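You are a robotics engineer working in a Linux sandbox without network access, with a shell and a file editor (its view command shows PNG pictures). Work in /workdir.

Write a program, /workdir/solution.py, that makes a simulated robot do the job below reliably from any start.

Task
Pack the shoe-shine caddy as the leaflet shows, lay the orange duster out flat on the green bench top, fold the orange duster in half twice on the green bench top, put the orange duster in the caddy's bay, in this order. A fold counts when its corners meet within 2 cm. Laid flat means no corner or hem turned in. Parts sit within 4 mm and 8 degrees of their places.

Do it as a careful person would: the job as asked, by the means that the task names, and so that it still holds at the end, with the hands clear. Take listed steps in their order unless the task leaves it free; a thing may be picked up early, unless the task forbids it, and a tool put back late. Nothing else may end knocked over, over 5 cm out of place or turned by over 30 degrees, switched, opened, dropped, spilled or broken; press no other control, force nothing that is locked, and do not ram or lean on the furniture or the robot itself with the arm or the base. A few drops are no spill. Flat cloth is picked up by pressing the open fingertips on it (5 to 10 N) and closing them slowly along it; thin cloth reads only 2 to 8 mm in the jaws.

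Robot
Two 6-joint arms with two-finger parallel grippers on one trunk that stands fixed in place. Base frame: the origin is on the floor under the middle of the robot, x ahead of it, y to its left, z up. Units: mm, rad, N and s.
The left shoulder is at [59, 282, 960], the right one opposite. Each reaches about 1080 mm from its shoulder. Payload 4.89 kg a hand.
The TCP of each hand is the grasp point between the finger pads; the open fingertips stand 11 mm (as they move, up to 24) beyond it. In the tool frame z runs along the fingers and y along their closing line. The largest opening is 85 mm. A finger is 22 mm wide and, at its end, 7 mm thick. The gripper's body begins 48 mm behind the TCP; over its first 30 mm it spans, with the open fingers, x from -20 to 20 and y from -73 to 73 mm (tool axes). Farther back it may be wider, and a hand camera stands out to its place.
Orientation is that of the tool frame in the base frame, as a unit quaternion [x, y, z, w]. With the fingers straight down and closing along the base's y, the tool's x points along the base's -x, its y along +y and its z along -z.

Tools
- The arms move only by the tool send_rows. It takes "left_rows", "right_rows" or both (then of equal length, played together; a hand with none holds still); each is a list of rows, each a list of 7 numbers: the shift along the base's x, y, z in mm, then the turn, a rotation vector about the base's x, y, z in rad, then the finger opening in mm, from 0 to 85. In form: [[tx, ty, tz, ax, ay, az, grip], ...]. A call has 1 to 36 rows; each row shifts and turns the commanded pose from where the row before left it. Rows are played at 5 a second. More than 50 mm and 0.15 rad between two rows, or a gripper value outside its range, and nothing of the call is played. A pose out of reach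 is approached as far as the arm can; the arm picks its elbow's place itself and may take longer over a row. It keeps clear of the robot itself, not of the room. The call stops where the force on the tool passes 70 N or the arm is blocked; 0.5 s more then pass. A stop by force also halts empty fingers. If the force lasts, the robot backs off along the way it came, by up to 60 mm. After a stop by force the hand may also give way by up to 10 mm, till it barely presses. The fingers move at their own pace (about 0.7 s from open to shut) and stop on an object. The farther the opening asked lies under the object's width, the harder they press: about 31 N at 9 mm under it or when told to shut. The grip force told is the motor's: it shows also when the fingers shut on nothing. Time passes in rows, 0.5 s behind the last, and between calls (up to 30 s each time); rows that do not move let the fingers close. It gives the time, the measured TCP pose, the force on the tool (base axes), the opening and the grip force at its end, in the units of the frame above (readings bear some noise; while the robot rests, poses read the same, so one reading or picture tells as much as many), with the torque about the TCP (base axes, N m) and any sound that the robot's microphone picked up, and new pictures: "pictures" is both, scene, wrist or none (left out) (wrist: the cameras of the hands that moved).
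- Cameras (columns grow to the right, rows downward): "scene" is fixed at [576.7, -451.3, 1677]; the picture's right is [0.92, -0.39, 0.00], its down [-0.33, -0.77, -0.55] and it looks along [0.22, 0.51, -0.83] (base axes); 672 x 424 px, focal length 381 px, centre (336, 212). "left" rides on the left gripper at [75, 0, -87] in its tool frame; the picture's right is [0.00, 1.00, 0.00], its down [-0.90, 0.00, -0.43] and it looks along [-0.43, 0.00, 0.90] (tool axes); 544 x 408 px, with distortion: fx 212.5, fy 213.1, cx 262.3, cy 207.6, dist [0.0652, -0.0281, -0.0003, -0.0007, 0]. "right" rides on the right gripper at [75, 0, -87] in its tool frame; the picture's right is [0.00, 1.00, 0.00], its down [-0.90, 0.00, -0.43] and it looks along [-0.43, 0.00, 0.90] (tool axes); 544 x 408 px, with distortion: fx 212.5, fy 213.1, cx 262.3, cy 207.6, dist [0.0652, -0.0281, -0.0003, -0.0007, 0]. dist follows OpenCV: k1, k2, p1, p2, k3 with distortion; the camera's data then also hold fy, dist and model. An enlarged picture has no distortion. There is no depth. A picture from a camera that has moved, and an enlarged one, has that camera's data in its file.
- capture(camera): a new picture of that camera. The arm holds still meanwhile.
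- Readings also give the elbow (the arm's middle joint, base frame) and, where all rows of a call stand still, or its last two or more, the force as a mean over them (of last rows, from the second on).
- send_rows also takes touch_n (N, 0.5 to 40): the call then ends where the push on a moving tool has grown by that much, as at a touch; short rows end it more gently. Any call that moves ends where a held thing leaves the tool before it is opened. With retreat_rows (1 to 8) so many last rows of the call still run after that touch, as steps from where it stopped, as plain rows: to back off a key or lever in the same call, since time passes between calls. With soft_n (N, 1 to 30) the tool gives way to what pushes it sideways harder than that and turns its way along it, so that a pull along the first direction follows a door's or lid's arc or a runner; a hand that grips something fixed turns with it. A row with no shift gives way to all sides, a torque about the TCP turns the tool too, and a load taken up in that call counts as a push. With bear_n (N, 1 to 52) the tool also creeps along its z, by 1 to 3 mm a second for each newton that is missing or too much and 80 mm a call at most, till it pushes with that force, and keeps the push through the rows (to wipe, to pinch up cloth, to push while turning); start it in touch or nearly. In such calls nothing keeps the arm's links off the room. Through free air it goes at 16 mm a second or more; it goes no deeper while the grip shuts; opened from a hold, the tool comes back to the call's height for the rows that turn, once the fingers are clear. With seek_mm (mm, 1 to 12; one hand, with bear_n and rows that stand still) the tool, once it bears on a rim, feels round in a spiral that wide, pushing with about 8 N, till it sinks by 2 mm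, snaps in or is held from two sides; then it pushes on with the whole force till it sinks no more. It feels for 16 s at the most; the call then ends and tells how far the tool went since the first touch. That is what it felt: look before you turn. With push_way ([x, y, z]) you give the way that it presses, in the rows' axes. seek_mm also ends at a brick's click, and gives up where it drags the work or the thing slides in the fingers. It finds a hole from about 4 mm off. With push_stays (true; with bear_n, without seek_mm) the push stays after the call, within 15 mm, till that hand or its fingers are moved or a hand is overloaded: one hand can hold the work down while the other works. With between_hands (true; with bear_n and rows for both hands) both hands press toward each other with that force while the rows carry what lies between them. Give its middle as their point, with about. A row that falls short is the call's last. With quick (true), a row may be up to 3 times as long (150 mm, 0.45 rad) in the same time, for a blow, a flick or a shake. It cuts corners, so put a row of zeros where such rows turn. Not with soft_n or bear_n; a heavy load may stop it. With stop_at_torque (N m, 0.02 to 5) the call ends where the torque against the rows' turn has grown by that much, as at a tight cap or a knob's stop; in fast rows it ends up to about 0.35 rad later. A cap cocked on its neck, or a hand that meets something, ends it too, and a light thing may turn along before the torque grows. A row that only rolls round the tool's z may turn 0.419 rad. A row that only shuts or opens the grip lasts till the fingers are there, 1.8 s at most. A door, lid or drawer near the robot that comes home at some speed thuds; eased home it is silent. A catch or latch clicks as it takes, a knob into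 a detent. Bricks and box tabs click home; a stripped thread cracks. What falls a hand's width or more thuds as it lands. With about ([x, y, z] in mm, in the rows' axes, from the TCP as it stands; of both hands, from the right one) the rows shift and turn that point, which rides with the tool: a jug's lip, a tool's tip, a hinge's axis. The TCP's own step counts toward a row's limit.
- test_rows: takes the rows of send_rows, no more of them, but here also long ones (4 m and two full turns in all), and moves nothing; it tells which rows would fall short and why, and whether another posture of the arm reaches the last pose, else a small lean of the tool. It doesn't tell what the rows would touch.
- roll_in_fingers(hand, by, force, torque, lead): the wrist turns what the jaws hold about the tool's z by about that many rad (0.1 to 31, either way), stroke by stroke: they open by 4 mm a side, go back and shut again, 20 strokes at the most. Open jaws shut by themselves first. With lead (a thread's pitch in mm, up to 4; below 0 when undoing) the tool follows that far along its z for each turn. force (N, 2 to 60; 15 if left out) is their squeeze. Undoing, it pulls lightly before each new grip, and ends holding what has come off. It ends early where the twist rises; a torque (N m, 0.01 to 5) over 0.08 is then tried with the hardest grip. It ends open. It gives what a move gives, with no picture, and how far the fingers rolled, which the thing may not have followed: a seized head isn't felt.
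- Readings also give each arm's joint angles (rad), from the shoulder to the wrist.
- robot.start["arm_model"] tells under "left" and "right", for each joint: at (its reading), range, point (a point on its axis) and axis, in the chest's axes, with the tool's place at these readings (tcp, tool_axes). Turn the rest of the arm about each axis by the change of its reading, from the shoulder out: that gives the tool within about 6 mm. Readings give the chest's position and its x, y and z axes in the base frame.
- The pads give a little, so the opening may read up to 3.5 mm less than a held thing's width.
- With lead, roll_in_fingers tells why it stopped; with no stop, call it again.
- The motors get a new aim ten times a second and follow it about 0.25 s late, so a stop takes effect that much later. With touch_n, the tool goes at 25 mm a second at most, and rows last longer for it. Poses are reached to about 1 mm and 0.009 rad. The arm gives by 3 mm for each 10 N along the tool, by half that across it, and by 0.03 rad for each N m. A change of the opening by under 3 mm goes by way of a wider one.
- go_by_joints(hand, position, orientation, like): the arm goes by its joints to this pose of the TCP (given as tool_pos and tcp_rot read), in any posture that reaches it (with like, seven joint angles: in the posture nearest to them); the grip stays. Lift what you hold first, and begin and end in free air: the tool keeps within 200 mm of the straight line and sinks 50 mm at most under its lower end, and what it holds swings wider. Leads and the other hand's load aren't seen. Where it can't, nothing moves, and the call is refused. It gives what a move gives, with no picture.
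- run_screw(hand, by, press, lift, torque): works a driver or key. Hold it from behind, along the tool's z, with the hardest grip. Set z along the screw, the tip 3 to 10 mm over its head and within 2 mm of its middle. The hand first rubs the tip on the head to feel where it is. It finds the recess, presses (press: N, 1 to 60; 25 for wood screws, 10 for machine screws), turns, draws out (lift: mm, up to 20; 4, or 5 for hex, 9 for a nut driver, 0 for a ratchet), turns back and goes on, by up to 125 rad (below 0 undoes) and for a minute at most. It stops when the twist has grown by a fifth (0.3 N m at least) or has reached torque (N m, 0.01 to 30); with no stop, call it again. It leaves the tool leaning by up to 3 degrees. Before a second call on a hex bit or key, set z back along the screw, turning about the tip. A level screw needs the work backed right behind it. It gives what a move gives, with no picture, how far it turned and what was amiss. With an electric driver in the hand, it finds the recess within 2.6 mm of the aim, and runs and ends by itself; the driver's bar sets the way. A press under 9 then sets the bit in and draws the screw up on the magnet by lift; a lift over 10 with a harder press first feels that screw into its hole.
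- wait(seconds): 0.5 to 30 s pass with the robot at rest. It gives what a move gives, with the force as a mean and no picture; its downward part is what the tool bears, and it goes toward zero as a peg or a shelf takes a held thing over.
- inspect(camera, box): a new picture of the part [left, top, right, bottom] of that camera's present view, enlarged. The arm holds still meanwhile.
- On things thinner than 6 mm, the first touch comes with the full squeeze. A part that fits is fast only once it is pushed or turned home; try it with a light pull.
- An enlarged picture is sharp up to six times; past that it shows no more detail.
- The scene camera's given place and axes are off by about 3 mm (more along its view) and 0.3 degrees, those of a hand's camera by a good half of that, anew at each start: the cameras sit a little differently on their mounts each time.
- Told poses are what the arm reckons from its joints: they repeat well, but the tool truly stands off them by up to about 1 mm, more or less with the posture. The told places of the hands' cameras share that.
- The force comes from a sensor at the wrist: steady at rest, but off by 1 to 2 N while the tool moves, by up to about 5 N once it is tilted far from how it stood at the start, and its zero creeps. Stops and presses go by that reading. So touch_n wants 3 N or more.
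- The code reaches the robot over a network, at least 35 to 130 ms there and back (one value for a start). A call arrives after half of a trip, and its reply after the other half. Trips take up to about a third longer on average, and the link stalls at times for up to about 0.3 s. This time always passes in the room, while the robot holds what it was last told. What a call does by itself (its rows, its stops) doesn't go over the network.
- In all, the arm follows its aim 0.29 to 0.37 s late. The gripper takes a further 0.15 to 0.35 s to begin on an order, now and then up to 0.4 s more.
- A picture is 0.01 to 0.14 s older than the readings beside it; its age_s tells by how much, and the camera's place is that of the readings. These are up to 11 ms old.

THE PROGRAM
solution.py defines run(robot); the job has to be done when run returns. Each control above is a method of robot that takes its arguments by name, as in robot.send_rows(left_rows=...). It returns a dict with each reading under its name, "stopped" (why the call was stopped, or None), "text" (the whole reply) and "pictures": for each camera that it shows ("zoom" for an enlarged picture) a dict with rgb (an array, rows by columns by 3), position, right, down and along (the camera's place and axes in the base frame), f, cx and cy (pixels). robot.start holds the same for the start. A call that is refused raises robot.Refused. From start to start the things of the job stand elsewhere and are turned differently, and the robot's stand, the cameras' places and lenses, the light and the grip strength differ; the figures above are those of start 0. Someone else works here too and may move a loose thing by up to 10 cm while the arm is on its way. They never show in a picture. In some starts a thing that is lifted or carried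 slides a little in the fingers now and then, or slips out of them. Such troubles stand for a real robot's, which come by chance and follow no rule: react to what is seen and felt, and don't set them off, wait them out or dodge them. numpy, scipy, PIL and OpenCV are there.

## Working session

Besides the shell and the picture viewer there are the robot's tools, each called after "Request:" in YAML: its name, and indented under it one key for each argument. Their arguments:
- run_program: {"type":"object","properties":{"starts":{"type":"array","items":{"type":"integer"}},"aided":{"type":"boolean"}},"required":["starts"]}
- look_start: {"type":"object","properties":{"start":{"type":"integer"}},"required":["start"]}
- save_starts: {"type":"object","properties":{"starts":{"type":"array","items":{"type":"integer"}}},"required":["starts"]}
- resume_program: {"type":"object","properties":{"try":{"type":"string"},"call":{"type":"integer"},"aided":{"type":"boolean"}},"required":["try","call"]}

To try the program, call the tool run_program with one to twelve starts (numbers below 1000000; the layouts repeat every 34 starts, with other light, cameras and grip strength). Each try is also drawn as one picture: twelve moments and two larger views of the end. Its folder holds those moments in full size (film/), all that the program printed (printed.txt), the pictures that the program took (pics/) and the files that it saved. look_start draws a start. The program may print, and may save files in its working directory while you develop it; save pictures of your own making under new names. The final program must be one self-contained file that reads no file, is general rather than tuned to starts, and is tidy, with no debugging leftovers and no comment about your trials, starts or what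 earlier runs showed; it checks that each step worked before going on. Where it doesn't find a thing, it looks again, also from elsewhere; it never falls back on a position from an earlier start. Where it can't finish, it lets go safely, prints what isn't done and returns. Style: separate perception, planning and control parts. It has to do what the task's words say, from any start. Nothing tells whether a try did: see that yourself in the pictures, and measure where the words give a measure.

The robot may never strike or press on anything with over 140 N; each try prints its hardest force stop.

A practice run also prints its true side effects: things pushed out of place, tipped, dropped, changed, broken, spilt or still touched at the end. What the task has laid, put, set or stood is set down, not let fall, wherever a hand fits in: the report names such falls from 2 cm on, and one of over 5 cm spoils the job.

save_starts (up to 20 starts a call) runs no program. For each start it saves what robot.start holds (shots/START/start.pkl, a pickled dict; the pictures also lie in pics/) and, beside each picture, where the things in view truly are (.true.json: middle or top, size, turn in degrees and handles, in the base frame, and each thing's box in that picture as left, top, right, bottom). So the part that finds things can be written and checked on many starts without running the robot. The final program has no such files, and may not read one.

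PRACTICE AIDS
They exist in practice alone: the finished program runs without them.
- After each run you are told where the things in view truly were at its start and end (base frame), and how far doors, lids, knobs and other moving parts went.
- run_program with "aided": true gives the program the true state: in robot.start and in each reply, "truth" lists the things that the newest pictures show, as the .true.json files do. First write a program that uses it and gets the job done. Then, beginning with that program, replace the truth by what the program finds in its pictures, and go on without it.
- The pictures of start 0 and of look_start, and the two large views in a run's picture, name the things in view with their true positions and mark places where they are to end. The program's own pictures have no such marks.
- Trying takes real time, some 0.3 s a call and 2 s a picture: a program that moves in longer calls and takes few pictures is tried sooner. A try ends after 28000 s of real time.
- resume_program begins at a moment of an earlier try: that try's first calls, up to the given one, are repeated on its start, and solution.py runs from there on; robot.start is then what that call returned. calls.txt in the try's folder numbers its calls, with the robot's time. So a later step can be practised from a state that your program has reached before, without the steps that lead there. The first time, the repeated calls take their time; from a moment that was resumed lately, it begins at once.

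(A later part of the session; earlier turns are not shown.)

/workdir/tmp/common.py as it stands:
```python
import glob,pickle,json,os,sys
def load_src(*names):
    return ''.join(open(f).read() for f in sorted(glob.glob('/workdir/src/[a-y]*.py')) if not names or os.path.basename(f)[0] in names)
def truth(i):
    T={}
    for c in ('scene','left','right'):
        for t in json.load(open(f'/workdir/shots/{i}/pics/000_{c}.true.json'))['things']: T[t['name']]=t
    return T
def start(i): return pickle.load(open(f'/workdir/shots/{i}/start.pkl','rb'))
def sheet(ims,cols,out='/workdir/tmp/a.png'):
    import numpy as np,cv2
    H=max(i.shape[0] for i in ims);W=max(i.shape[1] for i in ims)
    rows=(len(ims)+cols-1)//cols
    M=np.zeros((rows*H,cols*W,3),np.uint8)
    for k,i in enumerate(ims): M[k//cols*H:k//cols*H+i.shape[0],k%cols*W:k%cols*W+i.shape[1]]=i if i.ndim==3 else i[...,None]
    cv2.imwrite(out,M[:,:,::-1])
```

```bash
cd /workdir; cat src/f_cloth_plan.py
```

```text
# ======================================================================================
# Planning: the duster
# ======================================================================================

SIDES = {"left": 1.0, "right": -1.0}
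CLOTH_Z = BENCH_Z + 2
ROLL_TILL = 24.0
BOTH_LAYERS = 3.85  # the least that the jaws read on a ruck of the halved duster


def fingers_at(arm, point, yaw, width=0.0, lean=(0.0, 0.0), level=False):
    """The pose with the fingertips at a point, leant outward no more than the reach asks for; or None.
    With level, it leans only so that both fingertips stay equally high."""
    outward = unit((point - arm.base)[:2])
    way = heading(yaw) * np.sign(heading(yaw) @ outward) if level else outward
    for extra in np.arange(0, 0.62 if level else 1.1, 0.05):
        pose = Pose(np.zeros(3), yaw, lean + extra * way)
        low_corner = FINGER_HALF * abs(pose.rot[2, 0]) * UP
        pose = pose.moved(point + low_corner - fingertip(width) * pose.rot[:, 2])
        if arm.reaches(pose) and arm.solve(pose)[0][2] > 0.42:
            return pose
    return None


def tip_of(pose, width=0.0):
    return pose.pos + fingertip(width) * pose.rot[:, 2]


def paths_are_clear(arms, scene, paths, width, margin=4.0):
    """Whether hands that go through their poses in step keep clear of each other and of the things."""
    if any(pose is None for path in paths.values() for pose in path):
        return False
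    fixed = [(frame, piece) for frame, piece in scene.things() + scene.room() + TRUNK if piece not in (BENCH_TOP, BAY)]
    for poses in zip(*paths.values()):
        poses = dict(zip(paths, poses))
        for hand, pose in poses.items():
            second = arms[other(hand)]
            pieces = arm_pieces(second, poses.get(other(hand)) or parked_pose(second, scene))
            crowded = np.linalg.norm((pose.pos - second.base)[:2]) < 315
            if crowded or clearance(arms[hand], pose, width, fixed + pieces) < margin:
                return False
    return True


def leaning_cost(paths):
    return sum(max(pose.lean @ pose.lean for pose in path) for path in paths.values())


@dataclass(frozen=True, eq=False)
class Pinch:
    """A hold on the duster: the jaws close along `inward`, from a hem or fold at `edge` into the cloth."""
    edge: np.ndarray
    inward: np.ndarray
    opening: float = 36.0
    outside: float = 0.0  # how far beyond the edge the outer pad comes down
    force: float = 7.0
    step: float = 0.0  # how much lower the outer fingertip has to be, to touch the bench beside a stack
    z: float = CLOTH_Z

    def roll(self, opening):
        return self.step / (max(opening, ROLL_TILL) + 7)

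    @property
    def taken(self):
        """The length of cloth that ends up between the pads."""
        return self.opening - self.outside

    def poses(self, arm):
        """The poses that set the open fingertips on it, the camera on one side or the other."""
        point = at(self.edge + (self.opening / 2 - self.outside) * self.inward, self.z)
        yaws = (wound(arm, Pose(point, angle_of(self.inward) + turn)).yaw for turn in (np.pi / 2, -np.pi / 2))
        poses = (fingers_at(arm, point, yaw, self.opening, self.roll(self.opening) * self.inward, True) for yaw in yaws)
        return [pose for pose in poses if pose and hover(arm, pose)]


@dataclass
class Handling:
    """One hand or two pinch the duster and take it along their paths."""
    pinches: dict
    grips: dict
    paths: dict
    cost: float

    @property
    def force(self):
        return max(pinch.force for pinch in self.pinches.values())

    @property
    def way(self):
        return next(iter(self.pinches.values())).inward

    @property
    def turn(self):
        hand = next(iter(self.grips))
        return self.paths[hand][-1].yaw - self.grips[hand].yaw


def by_ease(plans):
    return sorted(filter(None, plans), key=lambda plan: plan.cost)


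def easiest(plans):
    return next(iter(by_ease(plans)), None)


def best_handling(arms, scene, pinches, paths_for, width=0.0, near=None):
    """The easiest way to take these pinches along paths_for(grips), or None. It may be told where the hands are."""
    handlings = []
    for poses in itertools.product(*(pinch.poses(arms[hand]) for hand, pinch in pinches.items())):
        grips = dict(zip(pinches, poses))
        paths = paths_for(grips)
        whole = {hand: [hover(arms[hand], grips[hand]), grips[hand], *paths[hand]] for hand in grips}
        if paths_are_clear(arms, scene, whole, max(width, *(pinch.opening for pinch in pinches.values()))):
            cost = sum(6 * grips[hand].lean @ grips[hand].lean + max(strain(arms[hand], pose) for pose in path) / 8
                       + (near[hand].turn_to(grips[hand]) + np.linalg.norm(near[hand].pos - grips[hand].pos) / 300 if near else 0)
                       for hand, path in whole.items())
            handlings.append(Handling(pinches, grips, paths, cost + leaning_cost(paths)))
    return easiest(handlings)


@dataclass(frozen=True, eq=False)
class Site:
    """A free square of the bench, on which the duster is drawn out."""
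    middle: np.ndarray
    yaw: float

    # Where the fingertips pass as they draw it toward the robot: ahead of the middle, and over the bench.
    # They sink slowly while the lower hem lands, so that it trails and is not tucked under.
    DRAW = ((210, 285), (200, 255), (120, 215), (35, 172), (-35, 95), (-95, 14))

    def point(self, ahead, left, height):
        return at(self.middle + turn2(self.yaw) @ (ahead, left), BENCH_Z + height)

    def paths(self, arms, yaws, span, stations):
        """Each hand's poses through some stations, the two a span apart."""
        return {hand: [fingers_at(arms[hand], self.point(ahead, SIDES[hand] * span / 2, height), yaw)
                       for ahead, height in stations] for hand, yaw in yaws.items()}


def find_site(arms, scene, near):
    """The best site on which both hands can do the whole work, rather on the side of `near`; or None."""
    half = DUSTER_SIDE / 2
    rim = Prism(half, half, 0, 0).rim(0)[:, :2]
    rim = np.linspace(rim, np.roll(rim, 1, 0), 7).reshape(-1, 2)
    roomy = []
    for middle in Grid(scene.bench + (half + 13, half), scene.bench + BENCH_SIZE - half, 25.0).points(0)[..., :2].reshape(-1, 2):
        for yaw in (-0.5, -0.25, 0.0, 0.25, 0.5) if abs(middle[1]) < 560 and 400 < middle[0] < 900 else ():
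            points = middle + rim @ turn2(yaw).T
            if scene.on_bench(points, 32).all():
                points = np.c_[points, np.full(len(points), BENCH_Z + 10)]
                room = min(piece.distance(into(frame, points)).min() for frame, piece in scene.things())
                if room > 35:
                    roomy.append((Site(middle, yaw), room))

    def cost(site, room):
        far = max(np.linalg.norm((site.point(half, SIDES[hand] * half, 0) - arms[hand].base)[:2]) for hand in HANDS)
        close = min(np.linalg.norm((site.point(-half, y, 0) - arm.base)[:2]) for arm in arms.values() for y in (-half, 0, half))
        from_edge = min(site.point(-half, y, 0)[0] for y in (-half, half)) - scene.bench[0]
        across = scene.side_of(site.middle) != scene.side_of(near)
        return ((max(far - 830, 0) / 100) ** 2 + (max(355 - close, 0) / 50) ** 2 + (max(90 - room, 0) / 50) ** 2
                + (max(65 - from_edge, 0) / 35) ** 2 + 1.5 * across + site.yaw ** 2)

    def workable(site):
        yaws = {hand: site.yaw - SIDES[hand] * np.pi / 2 for hand in HANDS}
        corners = {hand: site.point(half + 18, SIDES[hand] * half, 0)[:2] for hand in HANDS}
        return (all(Pinch(corner, unit(site.middle - corner)).poses(arms[hand]) for hand, corner in corners.items())
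                and paths_are_clear(arms, scene, site.paths(arms, yaws, DUSTER_SIDE, site.DRAW), 40, 15))

    def leads_on(site):
        return plan_first_fold(arms, scene, site, Duster.oblong(site.middle, heading(site.yaw), DUSTER_SIDE, DUSTER_SIDE))

    by_side = {}
    for site, _ in sorted(roomy, key=lambda one: cost(*one)):
        by_side.setdefault(scene.side_of(site.middle), []).append(site)
    queues = [filter(workable, sites) for sites in by_side.values()]
    return next((site for queue in 5 * queues for site in itertools.islice(queue, 3) if leads_on(site)), None)


def corner_pinches(corner, toward):
    """Pinches at a corner, the best first, each with the way of the hem that leads from it toward a point."""
    if corner.before @ corner.after > 0.5 or corner.score < 0.15:
        along = left_of(corner.inward) * np.sign(left_of(corner.inward) @ (toward - corner.tip))
        return [(Pinch(corner.tip, corner.inward, opening), along) for opening in (44.0, 54.0)]
    hems = [turn2(turn) @ corner.inward for turn in (np.pi / 4, -np.pi / 4)]
    inward, along = sorted(hems, key=lambda hem: hem @ (toward - corner.tip))
    pinches = (Pinch(corner.tip + ALONG_HEM * along, inward), Pinch(corner.tip, corner.inward, 44.0),
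               Pinch(corner.tip + ALONG_HEM * inward, along))
    return [(pinch, along) for pinch in pinches]


def plan_spread(arms, scene, site, pinches, hems):
    """Lift the duster by two pinches till it hangs over the site, and draw it out there.
    The hems that lead from them are turned to face each other."""
    def paths_for(grips):
        tips = {hand: pinch.edge + (pinch.taken - 4) * pinch.inward for hand, pinch in pinches.items()}
        middle, line = (tips["left"] + tips["right"]) / 2, tips["left"] - tips["right"]
        turn = wrap(site.yaw + np.pi / 2 - angle_of(line))
        turns = {hand: turn + wrap(angle_of(line) - angle_of(-SIDES[hand] * hems[hand])) for hand in HANDS}
        goal = site.point(site.DRAW[0][0], 0, 0)[:2]
        lift = {hand: [fingers_at(arms[hand], at(middle + share * (goal - middle) + SIDES[hand] * turn2(share * turn) @ line / 2,
                                                 BENCH_Z + height), grips[hand].yaw + share * turns[hand])
                       for share, height in ((0, 60), (0.1, 200), (0.3, 290), (0.55, 300), (0.8, 300))] for hand in HANDS}
        draw = site.paths(arms, {hand: grips[hand].yaw + turns[hand] for hand in HANDS}, np.linalg.norm(line), site.DRAW)
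        return {hand: lift[hand] + draw[hand] for hand in HANDS}

    return best_handling(arms, scene, pinches, paths_for)


def plan_spread_by_corners(arms, scene, site, left, right, misses):
    """A hand that has missed a corner tries another pinch."""
    pinches, hems = {}, {}
    for hand, corner, second in (("left", left, right), ("right", right, left)):
        within_reach = [one for one in corner_pinches(corner, second.tip) if one[0].poses(arms[hand])]
        if not within_reach:
            return None
        pinches[hand], hems[hand] = within_reach[misses[hand] % len(within_reach)]
    return plan_spread(arms, scene, site, pinches, hems)


def plan_unfolding(arms, scene, site, duster, spine):
    """Spread the halved duster by its top corners. Both pads come down on the top layer, and so leave the other."""
    hems = {hand: -SIDES[hand] * left_of(spine) for hand in HANDS}
    pinches = {hand: Pinch(duster.tip_toward(-spine - hem) + (ALONG_HEM + 5) * hem, spine, outside=-12.0, force=6.0, z=CLOTH_Z + 1)
               for hand, hem in hems.items()}
    return plan_spread(arms, scene, site, pinches, hems)


def pair_promise(duster, a, b):
    """How likely two tips are to be the ends of one hem, and to leave the duster flat when spread."""
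    distance = np.linalg.norm(a.tip - b.tip)
    if distance < 95:
        return 0.0
    ends = [np.linalg.norm(duster.outline - corner.tip, axis=1).argmin() for corner in (a, b)]
    around = abs(wrap(ends[0] - ends[1], len(duster.outline)))
    one_hem = abs(around - DUSTER_SIDE) < 25 and distance > 0.85 * around
    return ((0.06 + a.score) * (0.06 + b.score) * min(distance / 180, 1.0)
            * (3.0 if one_hem else 0.05 if distance > DUSTER_SIDE + 15 else 1.0))


def plan_spreads(arms, scene, site, duster, misses, sideways):
    """Two-handed spreads that can be done, the most promising first. The far corners are liked best:
    they trailed in the last spread, and to draw the duster out by them turns it over.
    Taken sideways instead, it lands on another hem."""
    def promise(a, b):
        trailing = np.clip(((a.tip + b.tip) / 2 - duster.middle) @ heading(site.yaw) / 130, -1, 1)
        liking = 8.0 ** -abs(trailing) if sideways else (8.0 if duster.open else 2.0) ** trailing
        return pair_promise(duster, a, b) * (1 + 0.4 * unit(a.tip - b.tip) @ across) * liking

    across = left_of(heading(site.yaw))
    pairs = [(a, b) for a, b in itertools.permutations(duster.corners[:8], 2)
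             if unit(a.tip - b.tip) @ across > -0.3 and promise(a, b) > 0]
    pairs.sort(key=lambda pair: -promise(*pair))
    beside = scene.side_of(duster.middle) == scene.side_of(site.middle)
    return filter(None, (plan_spread_by_corners(arms, scene, site, *pair, misses) for pair in pairs[:24] if beside))


def plan_move(arms, scene, site, pinch):
    """Take the duster up with one hand and draw it out over the site, passing over the bay if need be.
    Drawn across the site's near half, it lies best for both hands."""
    def handling(hand, start, end):
        points = [at(pinch.edge, BENCH_Z + 80), at(pinch.edge, BENCH_Z + 330)]
        sides = scene.side_of(pinch.edge), scene.side_of(site.middle)
        if sides[0] != sides[1]:
            points += [out_of(scene.caddy, (-120, 190 * side, 400)) for side in (sides[0], 0, sides[1])]
        points += [site.point(*np.add(start, share * np.subtract(end, start)), height)
                   for share, height in ((0, 370), (0.3, 230), (0.62, 110), (1, 14))]
        pans = np.array([angle_of(point - arms[hand].base) for point in points])
        return best_handling(arms, scene, {hand: pinch}, lambda grips: {
            hand: [fingers_at(arms[hand], point, grips[hand].yaw + pan) for point, pan in zip(points, pans - pans[0])]})

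    inner = -np.sign(site.middle[1])
    draws = [((-20, -100 * inner), (-60, 100 * inner))] + [((70, y * inner), (-110, y * inner)) for y in (70, 0, -70)]
    return next(filter(None, (easiest(handling(hand, *draw) for hand in HANDS) for draw in draws)), None)


def plan_lowering(arms, scene, site, hand, start):
    """Poses that lay down what hangs from a hand: on the site if it can, else close by, else none."""
    tip = tip_of(start)
    inward = unit((arms[hand].base - tip)[:2])
    goals = [site.point(-60, aside * SIDES[hand], 0) for aside in (0, 70, 130)] + [tip[:2] + 60 * inward, tip]
    paths = ([fingers_at(arms[hand], at(xy, z), start.yaw) for xy, z in
              (((tip[:2] + goal[:2]) / 2, tip[2]), (goal, BENCH_Z + 70), (goal, scene.floor_at(goal) + 14))] for goal in goals)
    return next((path for path in paths if paths_are_clear(arms, scene, {hand: path}, 40)), [start])


STROKE = dict(shut=12.0, wide=84.0, clear=2.0, force=6.0)


def plan_strokes(arms, scene, rims, outward, near=None, z=CLOTH_Z):
    """Each hand holds the duster down with one fingertip while the other, just clear of it,
    strokes what is curled up or turned in out to a point of the rim; or None."""
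    shut, wide = STROKE["shut"], STROKE["wide"]
    pinches = {hand: Pinch(rim, -outward, shut, shut - wide, STROKE["force"], step=-STROKE["clear"], z=z)
               for hand, rim in rims.items()}
    shift = at((wide - shut) / 2 * outward, fingertip(wide) - fingertip(shut))
    return best_handling(arms, scene, pinches, lambda grips: {hand: [grip.moved(shift)] for hand, grip in grips.items()}, wide, near)


def plan_stroke(arms, scene, rim, outward, z=CLOTH_Z, near=None):
    """One stroke by either hand, aslant if need be; or None."""
    plans = (easiest(plan_strokes(arms, scene, {hand: rim}, turn2(slant) @ outward, near, z) for hand in HANDS)
             for slant in (0, 0.4, -0.4, 0.8, -0.8))
    return next(filter(None, plans), None)


def plan_turn(arms, scene, pinches, length, style):
    """Turn the pinched hem over like a page, to lie so far from where it is; or None."""
    def path(hand, grip):
        pinch = pinches[hand]
        radius = length / 2 - pinch.taken
        for share in np.linspace(0, 1, 9)[1:]:
            ahead = length / 2 - radius * np.cos(np.pi * share) - style["short"] * share
            height = style["low"] * share + style["high"] * radius * np.sin(np.pi * share)
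            yield fingers_at(arms[hand], at(pinch.edge + ahead * pinch.inward, CLOTH_Z + height), grip.yaw,
                             lean=-style["pitch"] * share * pinch.inward)

    return best_handling(arms, scene, pinches, lambda grips: {hand: list(path(hand, grip)) for hand, grip in grips.items()})


FIRST = dict(opening=36.0, pitch=0.0, low=10.0, short=12.0, high=0.8)


def plan_first_fold(arms, scene, site, duster):
    """Both hands take the far corners over to the near ones, if that leaves the rest within reach; or None."""
    far = np.argmax(duster.side_middles @ heading(site.yaw))
    right, left, *near = np.roll(duster.tips, -far, 0)
    along, way = unit(left - right), unit(sum(near) - left - right)
    pinches = {"left": Pinch(left - ALONG_HEM * along, way), "right": Pinch(right + ALONG_HEM * along, way)}
    fold = plan_turn(arms, scene, pinches, DUSTER_SIDE, FIRST)
    halved = Duster.oblong(duster.middle + DUSTER_SIDE / 4 * way, way, DUSTER_SIDE / 2, DUSTER_SIDE)
    return fold if fold and any(plan_second_folds(arms, scene, halved, -way)) else None


TURN = dict(opening=48.0, outside=5.0, force=14.0, pitch=0.8, low=12.0, short=-6.0, high=0.85, shift=12.0, step=2.0)


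def plan_second_folds(arms, scene, duster, spine):
    """One hand takes both layers at a short end and turns it over.
    Gives the ways to do so that leave the bay within reach; first that with the new fold toward the caddy."""
    def handling(hand, start, end):
        pinch = Pinch(start + TURN["shift"] * spine, unit(end - start), TURN["opening"], TURN["outside"], TURN["force"], step=TURN["step"])
        return plan_turn(arms, scene, {hand: pinch}, np.linalg.norm(end - start), TURN)

    def leads_on(fold):
        along = left_of(fold.way) * np.sign(left_of(fold.way) @ spine)
        return plan_next_push(arms, scene, Packet(duster.middle + DUSTER_SIDE / 4 * fold.way, np.array([along, -fold.way])))

    ends = sorted(duster.side_middles[int(duster.sides[1] < duster.sides[0])::2], key=lambda end: abs(into(scene.caddy, at(end, 0))[1]))
    folds = (easiest(handling(hand, *pair) for hand in HANDS) for pair in (ends, ends[::-1]))
    return filter(leads_on, filter(None, folds))


GRIP_DEPTH = 40.0  # how far in from its tip the fingers take a corner that overhangs the bench
OVERHANG = 42.0
STOW = dict(slant=0.9, lean=0.8)


@dataclass(frozen=True, eq=False)
class Scoop:
    """A flat hold on a corner that overhangs the bench: one finger goes under it, the other comes down on it."""
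    hand: str
    point: np.ndarray  # where the lower fingertip stays as the jaws shut
    yaw: float
    lean: np.ndarray

    WIDE = 85.0

    def pose(self, width, back=0.0, height=0.0):
        pose = Pose(at(self.point - back * unit(self.lean), BENCH_Z + 8 + height), self.yaw, self.lean)
        return pose.moved(pose.rot @ (0, np.sign(pose.rot[2, 1]) * width / 2, -fingertip(width)))

    @property
    def approach(self):
        """The open hand's poses: above, beside and beneath the corner, and lifting it."""
        deep = -46 - 25 / np.tan(np.linalg.norm(self.lean))
        return [self.pose(self.WIDE, back, height) for back, height in ((60, 50), (60, deep), (0, deep), (0, 0))]


def plan_scoops(arms, scene, packet):
    """The flat holds on the loose corner that are within reach, the best first."""
    slab = (frame_at(at(scene.bench, BENCH_Z)), Prism.box((0, FAR), (-FAR, FAR), (-FAR, 0)))
    tip, inward = packet.corners[0], packet.inward
    for aslant, lean, hand, side in itertools.product((0, -0.3, 0.3), (1.35, 1.2), HANDS, (1, -1)):
        arm, way = arms[hand], turn2(aslant) @ inward
        yaw = wound(arm, Pose(at(tip - 200 * way, 0), angle_of(way) + side * np.pi / 2)).yaw
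        point = np.minimum(tip + GRIP_DEPTH * inward, (scene.bench[0] - 4 - FINGER_HALF * abs(way[1]), np.inf))
        scoop = Scoop(hand, point, yaw, lean * way)
        if ((point - tip) @ inward > 0.75 * GRIP_DEPTH
                and all(clearance(arm, pose, scoop.WIDE, [slab, *TRUNK]) > 1 and strain(arm, pose) < 3 for pose in scoop.approach)
                and paths_are_clear(arms, scene, {hand: scoop.approach}, scoop.WIDE, 10)):
            yield scoop


def plan_stow(arms, scene, packet):
    """Take the packet by its loose corner, which overhangs the bench.
    Gives that hold, and the poses that carry it to the bay and draw it out there, square to the walls; or None."""
    inward, hanging = packet.inward, DUSTER_SIDE / np.sqrt(2) - GRIP_DEPTH

    def path(scoop, turn, low):
        arm, lean = arms[scoop.hand], STOW["lean"] * unit(scoop.lean)
        end = out_of(scene.caddy, at(BAY.middle, 0))[:2] + turn2(turn) @ (scoop.point - packet.middle)
        draw = [at(end + STOW["slant"] * min(height - low, hanging) * turn2(turn) @ inward, BENCH_Z + CADDY_FLOOR + height)
                for height in (hanging + 75, hanging + 9, hanging / 2, low)]
        spokes = np.linspace(scoop.point + 0.6 * hanging * inward, draw[0][:2], 5)[[0, 0, 1, 2, 3]] - arm.base[:2]
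        swing = [at(arm.base[:2] + max(np.linalg.norm(spoke), radius) * unit(spoke), z)
                 for spoke, radius, z in zip(spokes, (330, 350, 420, 450, 450), [BENCH_Z + 0.9 * hanging] + 4 * [draw[0][2]])]
        points = [at(scoop.point + 8 * inward, BENCH_Z + 40), *swing, *draw]
        return [fingers_at(arm, point, scoop.yaw + share * turn, lean=turn2(share * turn) @ lean)
                for point, share in zip(points, (0, 0, 0, 0.3, 0.6, 0.9, 1, 1, 1, 1))]

    turns = sorted(wrap(yaw_of(scene.caddy) + np.arange(4) * np.pi / 2 - angle_of(packet.folds[0])), key=abs)
    scoops = list(itertools.islice(plan_scoops(arms, scene, packet), 4))
    plans = ((scoop, path(scoop, turn, low)) for turn in turns for scoop in scoops for low in (34, 39))
    return next(((scoop, poses) for scoop, poses in plans if paths_are_clear(arms, scene, {scoop.hand: poses}, 27)
                 and max(strain(arms[scoop.hand], pose) for pose in poses) < 3), None)


@dataclass
class Push:
    """Two open fingers behind one of its folds turn the packet about its middle and shift it."""
    packet: Packet
    behind: np.ndarray
    turn: float
    shift: np.ndarray

    OPENING = 80.0
    GIVE = 8.0  # how far the fold gives before the packet follows

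    @property
    def result(self):
        return self.packet.moved(self.turn, self.shift)

    @property
    def askew(self):
        """How far from between the fingers the push has to bear, for the packet to follow them."""
        slips = wrap(angle_of(self.shift) - angle_of(-self.behind) - np.array([0, self.turn]))
        twist = 0.15 * DUSTER_SIDE ** 2 / 4 * self.turn / (1 + np.linalg.norm(self.shift))
        return (np.abs(DUSTER_SIDE / 4 * np.sin(slips) + twist) / np.maximum(np.cos(slips), 0.01)).max()

    def handling(self, arms, scene):
        """The easiest way to do it, or None."""
        def point(share, back):
            return (self.packet.middle + share * self.shift
                    + (DUSTER_SIDE / 4 + FINGER_HALF + back) * turn2(share * self.turn) @ self.behind)

        def paths_for(grips):
            stations = [(share, -self.GIVE, 0) for share in np.linspace(0, 1, 7)] + [(1, 15, 0), (1, 20, 50)]
            return {hand: [fingers_at(arms[hand], at(point(share, back), CLOTH_Z + height), grip.yaw + share * self.turn,
                                      self.OPENING, level=True) for share, back, height in stations]
                    for hand, grip in grips.items()}

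        pinch = Pinch(point(0, 16), left_of(self.behind), self.OPENING, self.OPENING / 2)
        return easiest(best_handling(arms, scene, {hand: pinch}, paths_for) for hand in HANDS)


def stows_well(arms, scene, packet):
    """Whether the packet can be stowed from there, even if it ends a little off."""
    outward = -packet.folds[1, 1]
    errors = ((0.2, -30), (0, -30), (0, 0), (-0.15, 15), (0, 25))
    return all(plan_stow(arms, scene, packet.moved(outward * turn, (0, outward * aside))) for turn, aside in errors)


def plan_last_push(arms, scene, packet):
    """A push that leaves the loose corner overhanging the bench's front edge, ready to be stowed; or None."""
    spine, pushes = packet.folds[0], []
    for lead, aside in itertools.product((0.5, 0.25, 0.0), np.arange(-150, 151, 25)):
        turn = wrap(lead * np.sign(cross2(*packet.folds[::-1])) - angle_of(spine))
        push = Push(packet, spine, turn, np.array([scene.bench[0] - OVERHANG - packet.moved(turn, 0).corners[0, 0], aside]))
        if push.askew < 32 and scene.on_bench(push.result.corners + (OVERHANG + 60, 0), 20).all():
            pushes.append((max(push.askew, 15) - 30 * lead + abs(aside) / 25, push))
    return next((push for _, push in sorted(pushes, key=lambda one: one[0])
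                 if stows_well(arms, scene, push.result) and push.handling(arms, scene)), None)


def plan_next_push(arms, scene, packet):
    """The last push, or else one along the bench's edge after which that can be done or is not needed; or None."""
    if last := plan_last_push(arms, scene, packet):
        return last
    for length in (60, 120, 180, 240):
        push = Push(packet, packet.folds[1], 0.0, -length * packet.folds[1])
        short = push.result.moved(0, 15 * packet.folds[1])
        if (plan_stow(arms, scene, short) or plan_last_push(arms, scene, short)) and push.handling(arms, scene):
            return push
    return None
```

```bash
cd /workdir/tmp; cat sv.py | head -50; Z=748 python3 sv.py 4 380 111_start307:170,208 111_start308:154,354 111_start310:255 111_start312:116,266 111_start313:124 111_start316:282 111_start311:180 111_start309:137 111_start315:142; cat tr.py
```

```text
# sv.py cols w run_start:n,n,.. ... : rectified looks at the duster with its true corners (robot at the bottom)
from common import *
exec(load_src('a','b','c'))
cols,w=int(sys.argv[1]),int(sys.argv[2]); ims=[]
for spec in sys.argv[3:]:
    r,ns=spec.split(':'); d=f'/workdir/runs/{r}'; ns=[int(x) for x in ns.split(',')]
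    L={n:p for n,c,p,t in pickle.load(open(d+'/log.pkl','rb')) if c=='zoom' and n in ns}; S={x[0]:x for x in pickle.load(open(d+'/seen.pkl','rb'))}
    for n in ns:
        _,o,t,m=S[n]; v=View(L[n]); c=(o.min(0)+o.max(0))/2; R=max(np.ptp(o,axis=0).max()/2+12,90); k=2*R/w; z=float(os.environ.get('Z',742))
        u,x=np.mgrid[R:-R:-k,R:-R:-k]; P=np.dstack([c[0]+u,c[1]+x,0*u+z]); im=v.sample(v.rgb,P).copy()
        for i,q in enumerate(np.array(t['own_corners'])):
            p=v.on_plane(v.project(q[None]),z)[0]; y,x=(R-(p[0]-c[0]))/k,(R-(p[1]-c[1]))/k
            cv2.circle(im,(int(x),int(y)),2,(0,0,255),-1); cv2.putText(im,f'{i}:{q[2]-741:.0f}',(int(np.clip(x+2,0,w-40)),int(np.clip(y+12,10,w-4))),0,.4,(255,255,255))
        cv2.putText(im,f"{r[-2:]}/{n}",(w//2-25,w//2),0,.5,(0,0,0)); ims.append(im)
sheet(ims,cols)
# tr.py run_start from to : corners per call
import pickle,sys,numpy as np
np.set_printoptions(precision=0,suppress=True,linewidth=200)
H=pickle.load(open(f'/workdir/runs/{sys.argv[1]}/hist.pkl','rb'))
for n,name,k,r in H:
    if int(sys.argv[2])<=n<=int(sys.argv[3]):
        t={x['name']:x for x in r.get('truth',[])}.get('orange duster')
        rows={h:np.array(k[h+'_rows']) for h in('left','right') if h+'_rows' in k}
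        print(n,name,{h[0]:(len(v),v[:,:3].sum(0),v[-1,6]) for h,v in rows.items()},{a:b for a,b in k.items() if a in('bear_n','touch_n')},r.get('stopped'),*[f"{h[0]} {r[h+'_tool_pos']} F{r[h+'_force']} w{r[h+'_gripper_width']}" for h in rows], np.array(t['own_corners']).tolist() if t else '')
```

View /workdir/tmp/a.png

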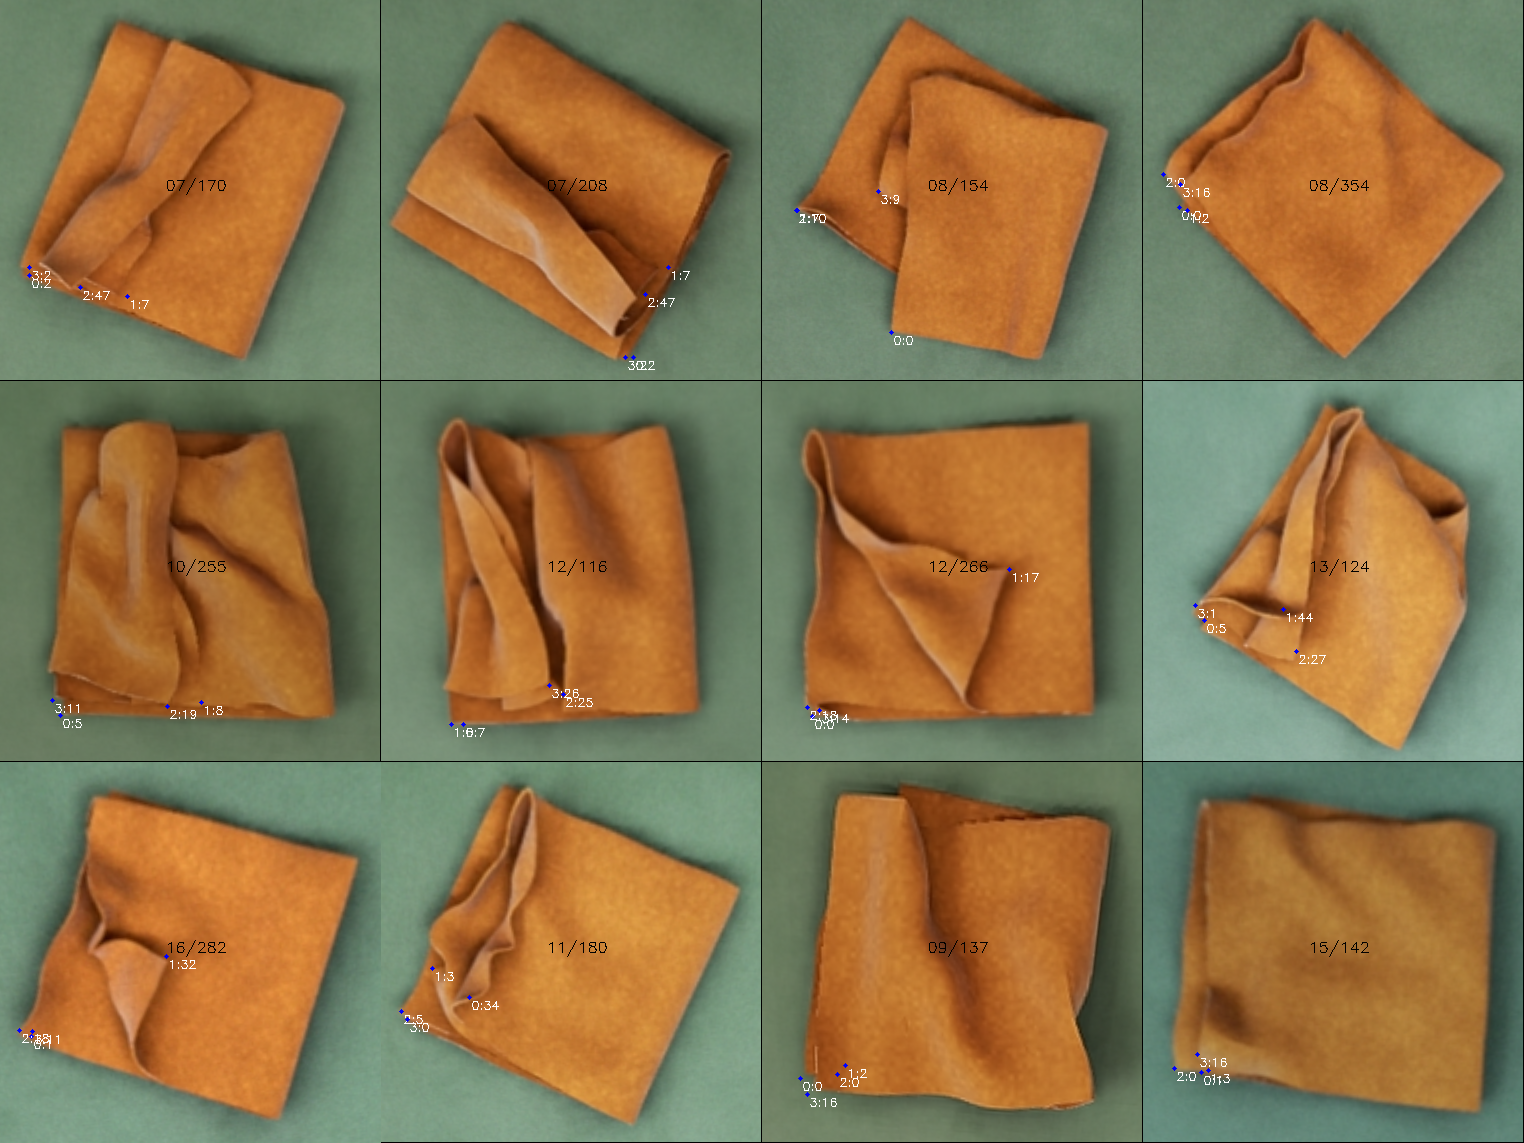

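```bash
cd /workdir; python3 tmp/tr.py 111_start307 163 170 | cut -c1-330; echo; python3 tmp/tr.py 111_start310 248 255| cut -c1-330; echo; python3 tmp/tr.py 111_start312 109 116| cut -c1-330; echo;  python3 tmp/tr.py 111_start313 117 124| cut -c1-330; echo; python3 tmp/tr.py 111_start319 223 230| cut -c1-330; diff tmp/src_110/j_cloth.py src/j_cloth.py | head -150
```

```text
163 send_rows {'r': (11, array([ 8., 18.,  3.]), np.float64(9.0))} {'bear_n': 14.0} None r [439.1, 191.1, 764.7] F[-0.8, -3.1, 15.6] w7.7 [[459.0, 437.0, 746.0], [390.0, 186.0, 741.0], [381.0, 193.0, 791.0], [464.0, 437.0, 745.0]]
164 send_rows {'r': (1, array([0., 0., 0.]), np.float64(0.0))} {} None r [439.2, 191.2, 764.7] F[-0.4, -2.7, 15.4] w7.9 [[459.0, 437.0, 746.0], [390.0, 186.0, 741.0], [381.0, 193.0, 792.0], [464.0, 437.0, 745.0]]
165 send_rows {'r': (18, array([ 77., 183.,  14.]), np.float64(0.0))} {} None r [516.0, 373.7, 772.3] F[-0.2, -0.1, 2.1] w4.8 [[460.0, 442.0, 743.0], [461.0, 380.0, 753.0], [448.0, 389.0, 780.0], [464.0, 442.0, 743.0]]
166 send_rows {'r': (2, array([0., 0., 0.]), np.float64(27.0))} {} None r [515.9, 373.7, 772.6] F[-0.3, 0.2, 1.1] w26.8 [[460.0, 442.0, 742.0], [459.0, 383.0, 757.0], [446.0, 402.0, 782.0], [464.0, 442.0, 742.0]]
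167 send_rows {'r': (3, array([-5.,  0., 50.]), np.float64(27.0))} {} None r [511.2, 373.6, 822.3] F[0.3, 0.2, 1.0] w26.8 [[460.0, 442.0, 743.0], [449.0, 392.0, 748.0], [451.0, 411.0, 788.0], [464.0, 442.0, 743.0]]
168 send_rows {'r': (24, array([-121., -853.,  298.]), np.float64(85.0))} {} None r [389.5, -479.9, 1119.5] F[0.3, 0.1, 0.6] w84.7 [[460.0, 442.0, 743.0], [449.0, 392.0, 748.0], [451.0, 410.0, 788.0], [464.0, 442.0, 743.0]]
169 send_rows {'l': (5, array([ 113., -135.,  -48.]), np.float64(85.0))} {} None l [502.4, 344.8, 1071.7] F[-0.1, -0.5, 0.0] w84.0 [[460.0, 442.0, 743.0], [449.0, 392.0, 748.0], [451.0, 410.0, 788.0], [464.0, 442.0, 743.0]]
170 inspect {} {} None [[460.0, 442.0, 743.0], [449.0, 392.0, 748.0], [451.0, 410.0, 788.0], [464.0, 442.0, 743.0]]

248 send_rows {'r': (11, array([ 1., 19.,  3.]), np.float64(9.0))} {'bear_n': 14.0} None r [515.5, 227.6, 765.1] F[-0.4, -3.7, 14.1] w10.0 [[441.0, 459.0, 749.0], [457.0, 195.0, 743.0], [444.0, 217.0, 774.0], [455.0, 457.0, 764.0]]
249 send_rows {'r': (1, array([0., 0., 0.]), np.float64(0.0))} {} None r [515.1, 228.5, 765.6] F[-0.8, -2.4, 14.0] w5.9 [[446.0, 456.0, 748.0], [460.0, 193.0, 741.0], [446.0, 212.0, 772.0], [462.0, 454.0, 764.0]]
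250 send_rows {'r': (18, array([ -5., 195.,  15.]), np.float64(0.0))} {} None r [508.9, 422.2, 773.5] F[-0.5, -0.2, -1.0] w5.2 [[443.0, 456.0, 744.0], [455.0, 390.0, 748.0], [447.0, 410.0, 761.0], [451.0, 459.0, 751.0]]
251 send_rows {'r': (2, array([0., 0., 0.]), np.float64(27.0))} {} None r [508.9, 422.2, 773.5] F[-0.6, -0.1, -1.9] w27.4 [[443.0, 456.0, 745.0], [457.0, 392.0, 753.0], [448.0, 412.0, 766.0], [451.0, 459.0, 750.0]]
252 send_rows {'r': (3, array([-21.,  -2.,  46.]), np.float64(27.0))} {} None r [488.0, 420.9, 818.5] F[-0.6, 0.4, -1.9] w27.4 [[444.0, 456.0, 747.0], [450.0, 389.0, 749.0], [448.0, 405.0, 760.0], [452.0, 459.0, 752.0]]
253 send_rows {'r': (27, array([ -98., -901.,  302.]), np.float64(85.0))} {} None r [390.6, -480.0, 1120.1] F[0.3, 0.8, -0.1] w84.7 [[444.0, 456.0, 746.0], [450.0, 389.0, 749.0], [448.0, 405.0, 760.0], [451.0, 459.0, 752.0]]
254 send_rows {'l': (5, array([125., -86., -47.]), np.float64(85.0))} {} None l [515.0, 393.7, 1072.0] F[-0.7, 0.3, -0.2] w84.4 [[444.0, 456.0, 746.0], [450.0, 389.0, 749.0], [448.0, 405.0, 760.0], [451.0, 459.0, 752.0]]
255 inspect {} {} None [[444.0, 456.0, 746.0], [450.0, 389.0, 749.0], [448.0, 405.0, 760.0], [451.0, 459.0, 752.0]]

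109 send_rows {'l': (4, array([0., 0., 0.]), np.float64(48.0))} {'bear_n': 14.0} None l [458.5, 231.8, 761.7] F[-4.1, 1.5, 16.5] w48.8 [[391.0, 486.0, 753.0], [389.0, 488.0, 752.0], [379.0, 216.0, 746.0], [383.0, 219.0, 749.0]]
110 send_rows {'l': (11, array([ 1., 19.,  3.]), np.float64(9.0))} {'bear_n': 14.0} None l [460.3, 250.2, 765.1] F[-0.1, -2.5, 11.5] w10.4 [[392.0, 484.0, 753.0], [390.0, 485.0, 752.0], [397.0, 219.0, 746.0], [396.0, 224.0, 755.0]]
111 send_rows {'l': (1, array([0., 0., 0.]), np.float64(0.0))} {} None l [459.3, 251.1, 765.6] F[-0.2, 1.0, 1.6] w5.2 [[390.0, 478.0, 754.0], [390.0, 484.0, 752.0], [394.0, 222.0, 744.0], [393.0, 226.0, 753.0]]
112 send_rows {'l': (18, array([  7., 217.,   5.]), np.float64(0.0))} {} None l [467.6, 468.4, 768.2] F[2.3, -2.4, 12.6] w4.4 [[384.0, 479.0, 746.0], [384.0, 485.0, 745.0], [398.0, 431.0, 765.0], [397.0, 439.0, 768.0]]
113 send_rows {'l': (2, array([0., 0., 0.]), np.float64(27.0))} {} None l [468.1, 469.0, 769.8] F[0.0, -1.2, 2.8] w26.8 [[383.0, 480.0, 748.0], [383.0, 485.0, 746.0], [396.0, 431.0, 766.0], [397.0, 438.0, 768.0]]
114 send_rows {'l': (3, array([ 1., 36., 35.]), np.float64(27.0))} {} None l [467.7, 504.4, 799.8] F[0.2, -1.0, -0.1] w26.8 [[382.0, 481.0, 748.0], [382.0, 487.0, 747.0], [396.0, 433.0, 766.0], [400.0, 439.0, 767.0]]
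115 send_rows {'l': (14, array([ -7., -88., 272.]), np.float64(85.0))} {} None l [460.7, 416.9, 1072.0] F[-0.3, 0.7, 0.1] w85.2 [[382.0, 481.0, 748.0], [382.0, 487.0, 747.0], [396.0, 433.0, 766.0], [400.0, 439.0, 767.0]]
116 inspect {} {} None [[382.0, 481.0, 748.0], [382.0, 487.0, 747.0], [396.0, 433.0, 766.0], [400.0, 439.0, 767.0]]

117 send_rows {'l': (4, array([0., 0., 0.]), np.float64(48.0))} {'bear_n': 14.0} None l [581.3, 236.3, 761.8] F[-3.4, 1.3, 13.3] w48.4 [[664.0, 488.0, 756.0], [513.0, 268.0, 754.0], [507.0, 266.0, 745.0], [664.0, 491.0, 746.0]]
118 send_rows {'l': (11, array([11., 16.,  3.]), np.float64(9.0))} {'bear_n': 14.0} None l [592.9, 251.9, 765.0] F[-2.2, -3.7, 14.4] w9.5 [[664.0, 488.0, 756.0], [545.0, 267.0, 777.0], [520.0, 259.0, 749.0], [663.0, 491.0, 746.0]]
119 send_rows {'l': (1, array([0., 0., 0.]), np.float64(0.0))} {} None l [593.2, 252.3, 765.1] F[-1.3, -3.2, 14.5] w7.2 [[664.0, 488.0, 756.0], [543.0, 265.0, 777.0], [520.0, 259.0, 747.0], [663.0, 491.0, 746.0]]
120 send_rows {'l': (18, array([124., 178.,   6.]), np.float64(0.0))} {} None l [716.6, 431.3, 768.5] F[-1.8, -0.5, 9.4] w4.9 [[653.0, 485.0, 745.0], [660.0, 438.0, 787.0], [634.0, 432.0, 765.0], [662.0, 490.0, 742.0]]
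121 send_rows {'l': (2, array([0., 0., 0.]), np.float64(27.0))} {} None l [717.3, 431.4, 770.0] F[-1.6, 1.9, 3.2] w27.2 [[653.0, 486.0, 745.0], [650.0, 435.0, 784.0], [632.0, 431.0, 762.0], [662.0, 491.0, 742.0]]
122 send_rows {'l': (3, array([21., 29., 35.]), np.float64(27.0))} {} None l [737.1, 461.0, 799.1] F[-1.4, 1.3, 0.5] w26.8 [[653.0, 487.0, 746.0], [654.0, 440.0, 785.0], [635.0, 434.0, 767.0], [662.0, 493.0, 742.0]]
123 send_rows {'l': (16, array([-50., -64., 273.]), np.float64(85.0))} {} None l [686.8, 396.9, 1072.7] F[-0.5, 0.5, -0.6] w85.1 [[653.0, 487.0, 746.0], [655.0, 440.0, 785.0], [635.0, 435.0, 768.0], [662.0, 493.0, 742.0]]
124 inspect {} {} None [[653.0, 487.0, 746.0], [655.0, 440.0, 785.0], [635.0, 435.0, 768.0], [662.0, 493.0, 742.0]]

223 send_rows {'l': (4, array([0., 0., 0.]), np.float64(48.0))} {'bear_n': 14.0} None l [651.7, 314.5, 761.9] F[-4.1, 0.5, 14.7] w49.3 [[576.0, 347.0, 751.0], [577.0, 341.0, 747.0], [724.0, 566.0, 747.0], [728.0, 565.0, 757.0]]
224 send_rows {'l': (11, array([11., 16.,  3.]), np.float64(9.0))} {'bear_n': 14.0} None l [663.4, 329.5, 765.4] F[-3.1, -2.0, 14.4] w10.9 [[589.0, 342.0, 771.0], [591.0, 333.0, 763.0], [725.0, 565.0, 748.0], [729.0, 563.0, 757.0]]
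225 send_rows {'l': (1, array([0., 0., 0.]), np.float64(0.0))} {} None l [663.8, 330.0, 765.5] F[-2.4, -0.9, 14.3] w8.3 [[588.0, 339.0, 769.0], [592.0, 332.0, 761.0], [725.0, 565.0, 748.0], [729.0, 563.0, 757.0]]
226 send_rows {'l': (18, array([119., 178.,   5.]), np.float64(0.0))} {} None l [781.8, 509.1, 765.8] F[-0.6, 0.8, 5.8] w8.0 [[736.0, 567.0, 761.0], [712.0, 526.0, 783.0], [724.0, 566.0, 745.0], [727.0, 564.0, 755.0]]
227 send_rows {'l': (2, array([0., 0., 0.]), np.float64(27.0))} {} None l [782.2, 509.1, 767.4] F[-0.1, 0.9, 2.8] w27.5 [[736.0, 573.0, 746.0], [730.0, 561.0, 750.0], [725.0, 567.0, 741.0], [726.0, 569.0, 745.0]]
228 send_rows {'l': (3, array([20., 30., 34.]), np.float64(27.0))} {} None l [801.5, 538.5, 797.8] F[-0.4, 0.5, -0.6] w26.9 [[736.0, 575.0, 746.0], [727.0, 565.0, 750.0], [725.0, 569.0, 741.0], [726.0, 571.0, 744.0]]
229 send_rows {'l': (14, array([-48., -65., 274.]), np.float64(85.0))} {} None l [755.0, 472.9, 1072.6] F[-0.3, -0.2, -1.0] w85.1 [[736.0, 575.0, 746.0], [727.0, 565.0, 750.0], [725.0, 569.0, 741.0], [726.0, 571.0, 744.0]]
230 inspect {} {} None [[736.0, 575.0, 746.0], [727.0, 565.0, 750.0], [725.0, 569.0, 741.0], [726.0, 571.0, 744.0]]
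70c70,72
<         self.place.follow({hand: beneath}, step=10, touch_n=8)
---
>         if hands.move({hand: beneath}, step=10, touch_n=8):
>             hands.move({hand: [beneath[0], beside, above]}, step=25)
>             raise Trouble("the finger does not get past the bench's edge")
178a181
>                 self.scene.bench = find_front_edge(sights[0], self.scene)
289,290c292,294
<         """Stroke out what is turned back at the side that has just been folded a way, and check the fold."""
<         for last in (False, False, False, True):
---
>         """Stroke out what is turned back at the side that has just been folded a way.
>         Gives the duster then, and whether that side lies smooth."""
>         for last in (False, False, True):
294c298
<                 break
---
>                 return duster, False
297,300c301,302
<             if max(curls) < (20 if last else 14):
<                 if duster.is_folded(length, self.slack):
<                     return duster
<                 break
---
>             if max(curls) < 14 or last:
>                 return duster, max(curls) < 20
302c304
<                 if curl >= 14 and not last:
---
>                 if curl >= 14:
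304d305
<         raise Trouble("it is not folded neatly")
312d312
<         return self.neaten(fold.way, DUSTER_SIDE, 4)
314c314,333
<     def fold_again(self, duster, spine):
---
>     def take_both_layers(self, spine):
>         """Check the first fold, and pinch the halved duster at an end; gives the plan that turns that end over."""
>         for _ in range(3):
>             duster, smooth = self.neaten(-spine, DUSTER_SIDE, 4)
>             if not (smooth and duster.is_halved(-spine, self.slack)):
>                 if unfolding := plan_unfolding(self.arms, self.scene, self.site, duster, spine):
>                     self.spread(unfolding)
>                 raise Trouble("its corners do not meet after the first fold")
>             fold = next(plan_second_folds(self.arms, self.scene, duster, spine), None)
>             if fold is None:
>                 raise Trouble("the second fold is out of reach")
>             self.cloth.take(fold)
>             ((hand, pinch),) = fold.pinches.items()
>             if self.hands.width(hand) > BOTH_LAYERS:
>                 return fold
>             self.cloth.unpinch(fold)
>             self.cloth.stroke_on({hand: pinch.edge}, -fold.way, CLOTH_Z + 1)
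>         raise Trouble("the jaws do not get both layers")
> 
>     def fold_again(self, spine):
316,319c335
<         fold = next(plan_second_folds(self.arms, self.scene, duster, spine), None)
<         if fold is None:
<             raise Trouble("the second fold is out of reach")
<         self.cloth.take(fold)
---
>         fold = self.take_both_layers(spine)
326c342,345
<         return self.neaten(fold.way, DUSTER_SIDE / 2, 8).as_packet(np.array([along, -fold.way]))
---
>         duster, smooth = self.neaten(fold.way, DUSTER_SIDE / 2, 8)
>         if not (smooth and duster.is_quartered(fold.way - along, self.slack)):
>             raise Trouble("its corners do not meet after the second fold")
>         return duster.as_packet(np.array([along, -fold.way]))
329c348
<         """Push the packet till its loose corner overhangs the bench; gives the plan that stows it from there."""
---
>         """Push the packet till its loose corner overhangs the bench; gives it, and the plan that stows it from there."""
339c358
<             if duster.misfit(DUSTER_SIDE / 2, DUSTER_SIDE / 2) > 35:
---
>             if duster.misfit(DUSTER_SIDE / 2, DUSTER_SIDE / 2) > 35 or max(duster.box[0]) > DUSTER_SIDE / 2 + 16:
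342c361
<                 return plan
---
>                 return packet, *plan
348c367
<         scoop, path = self.push_to_edge(packet)
---
>         packet, scoop, path = self.push_to_edge(packet)
356c375,376
<         if not duster.lies_in_bay(self.scene.caddy):
---
>         loose = -turn2(path[-1].yaw - scoop.yaw) @ packet.inward
>         if not (duster.lies_in_bay(self.scene.caddy) and duster.is_quartered(loose, self.slack + 1)):
364c384,385
<                 self.stow(self.fold_again(self.fold_once(fold), -fold.way))
---
>                 self.fold_once(fold)
>                 self.stow(self.fold_again(-fold.way))
368c389
<                 self.slack += 0.5
---
>                 self.slack += 0.4
```

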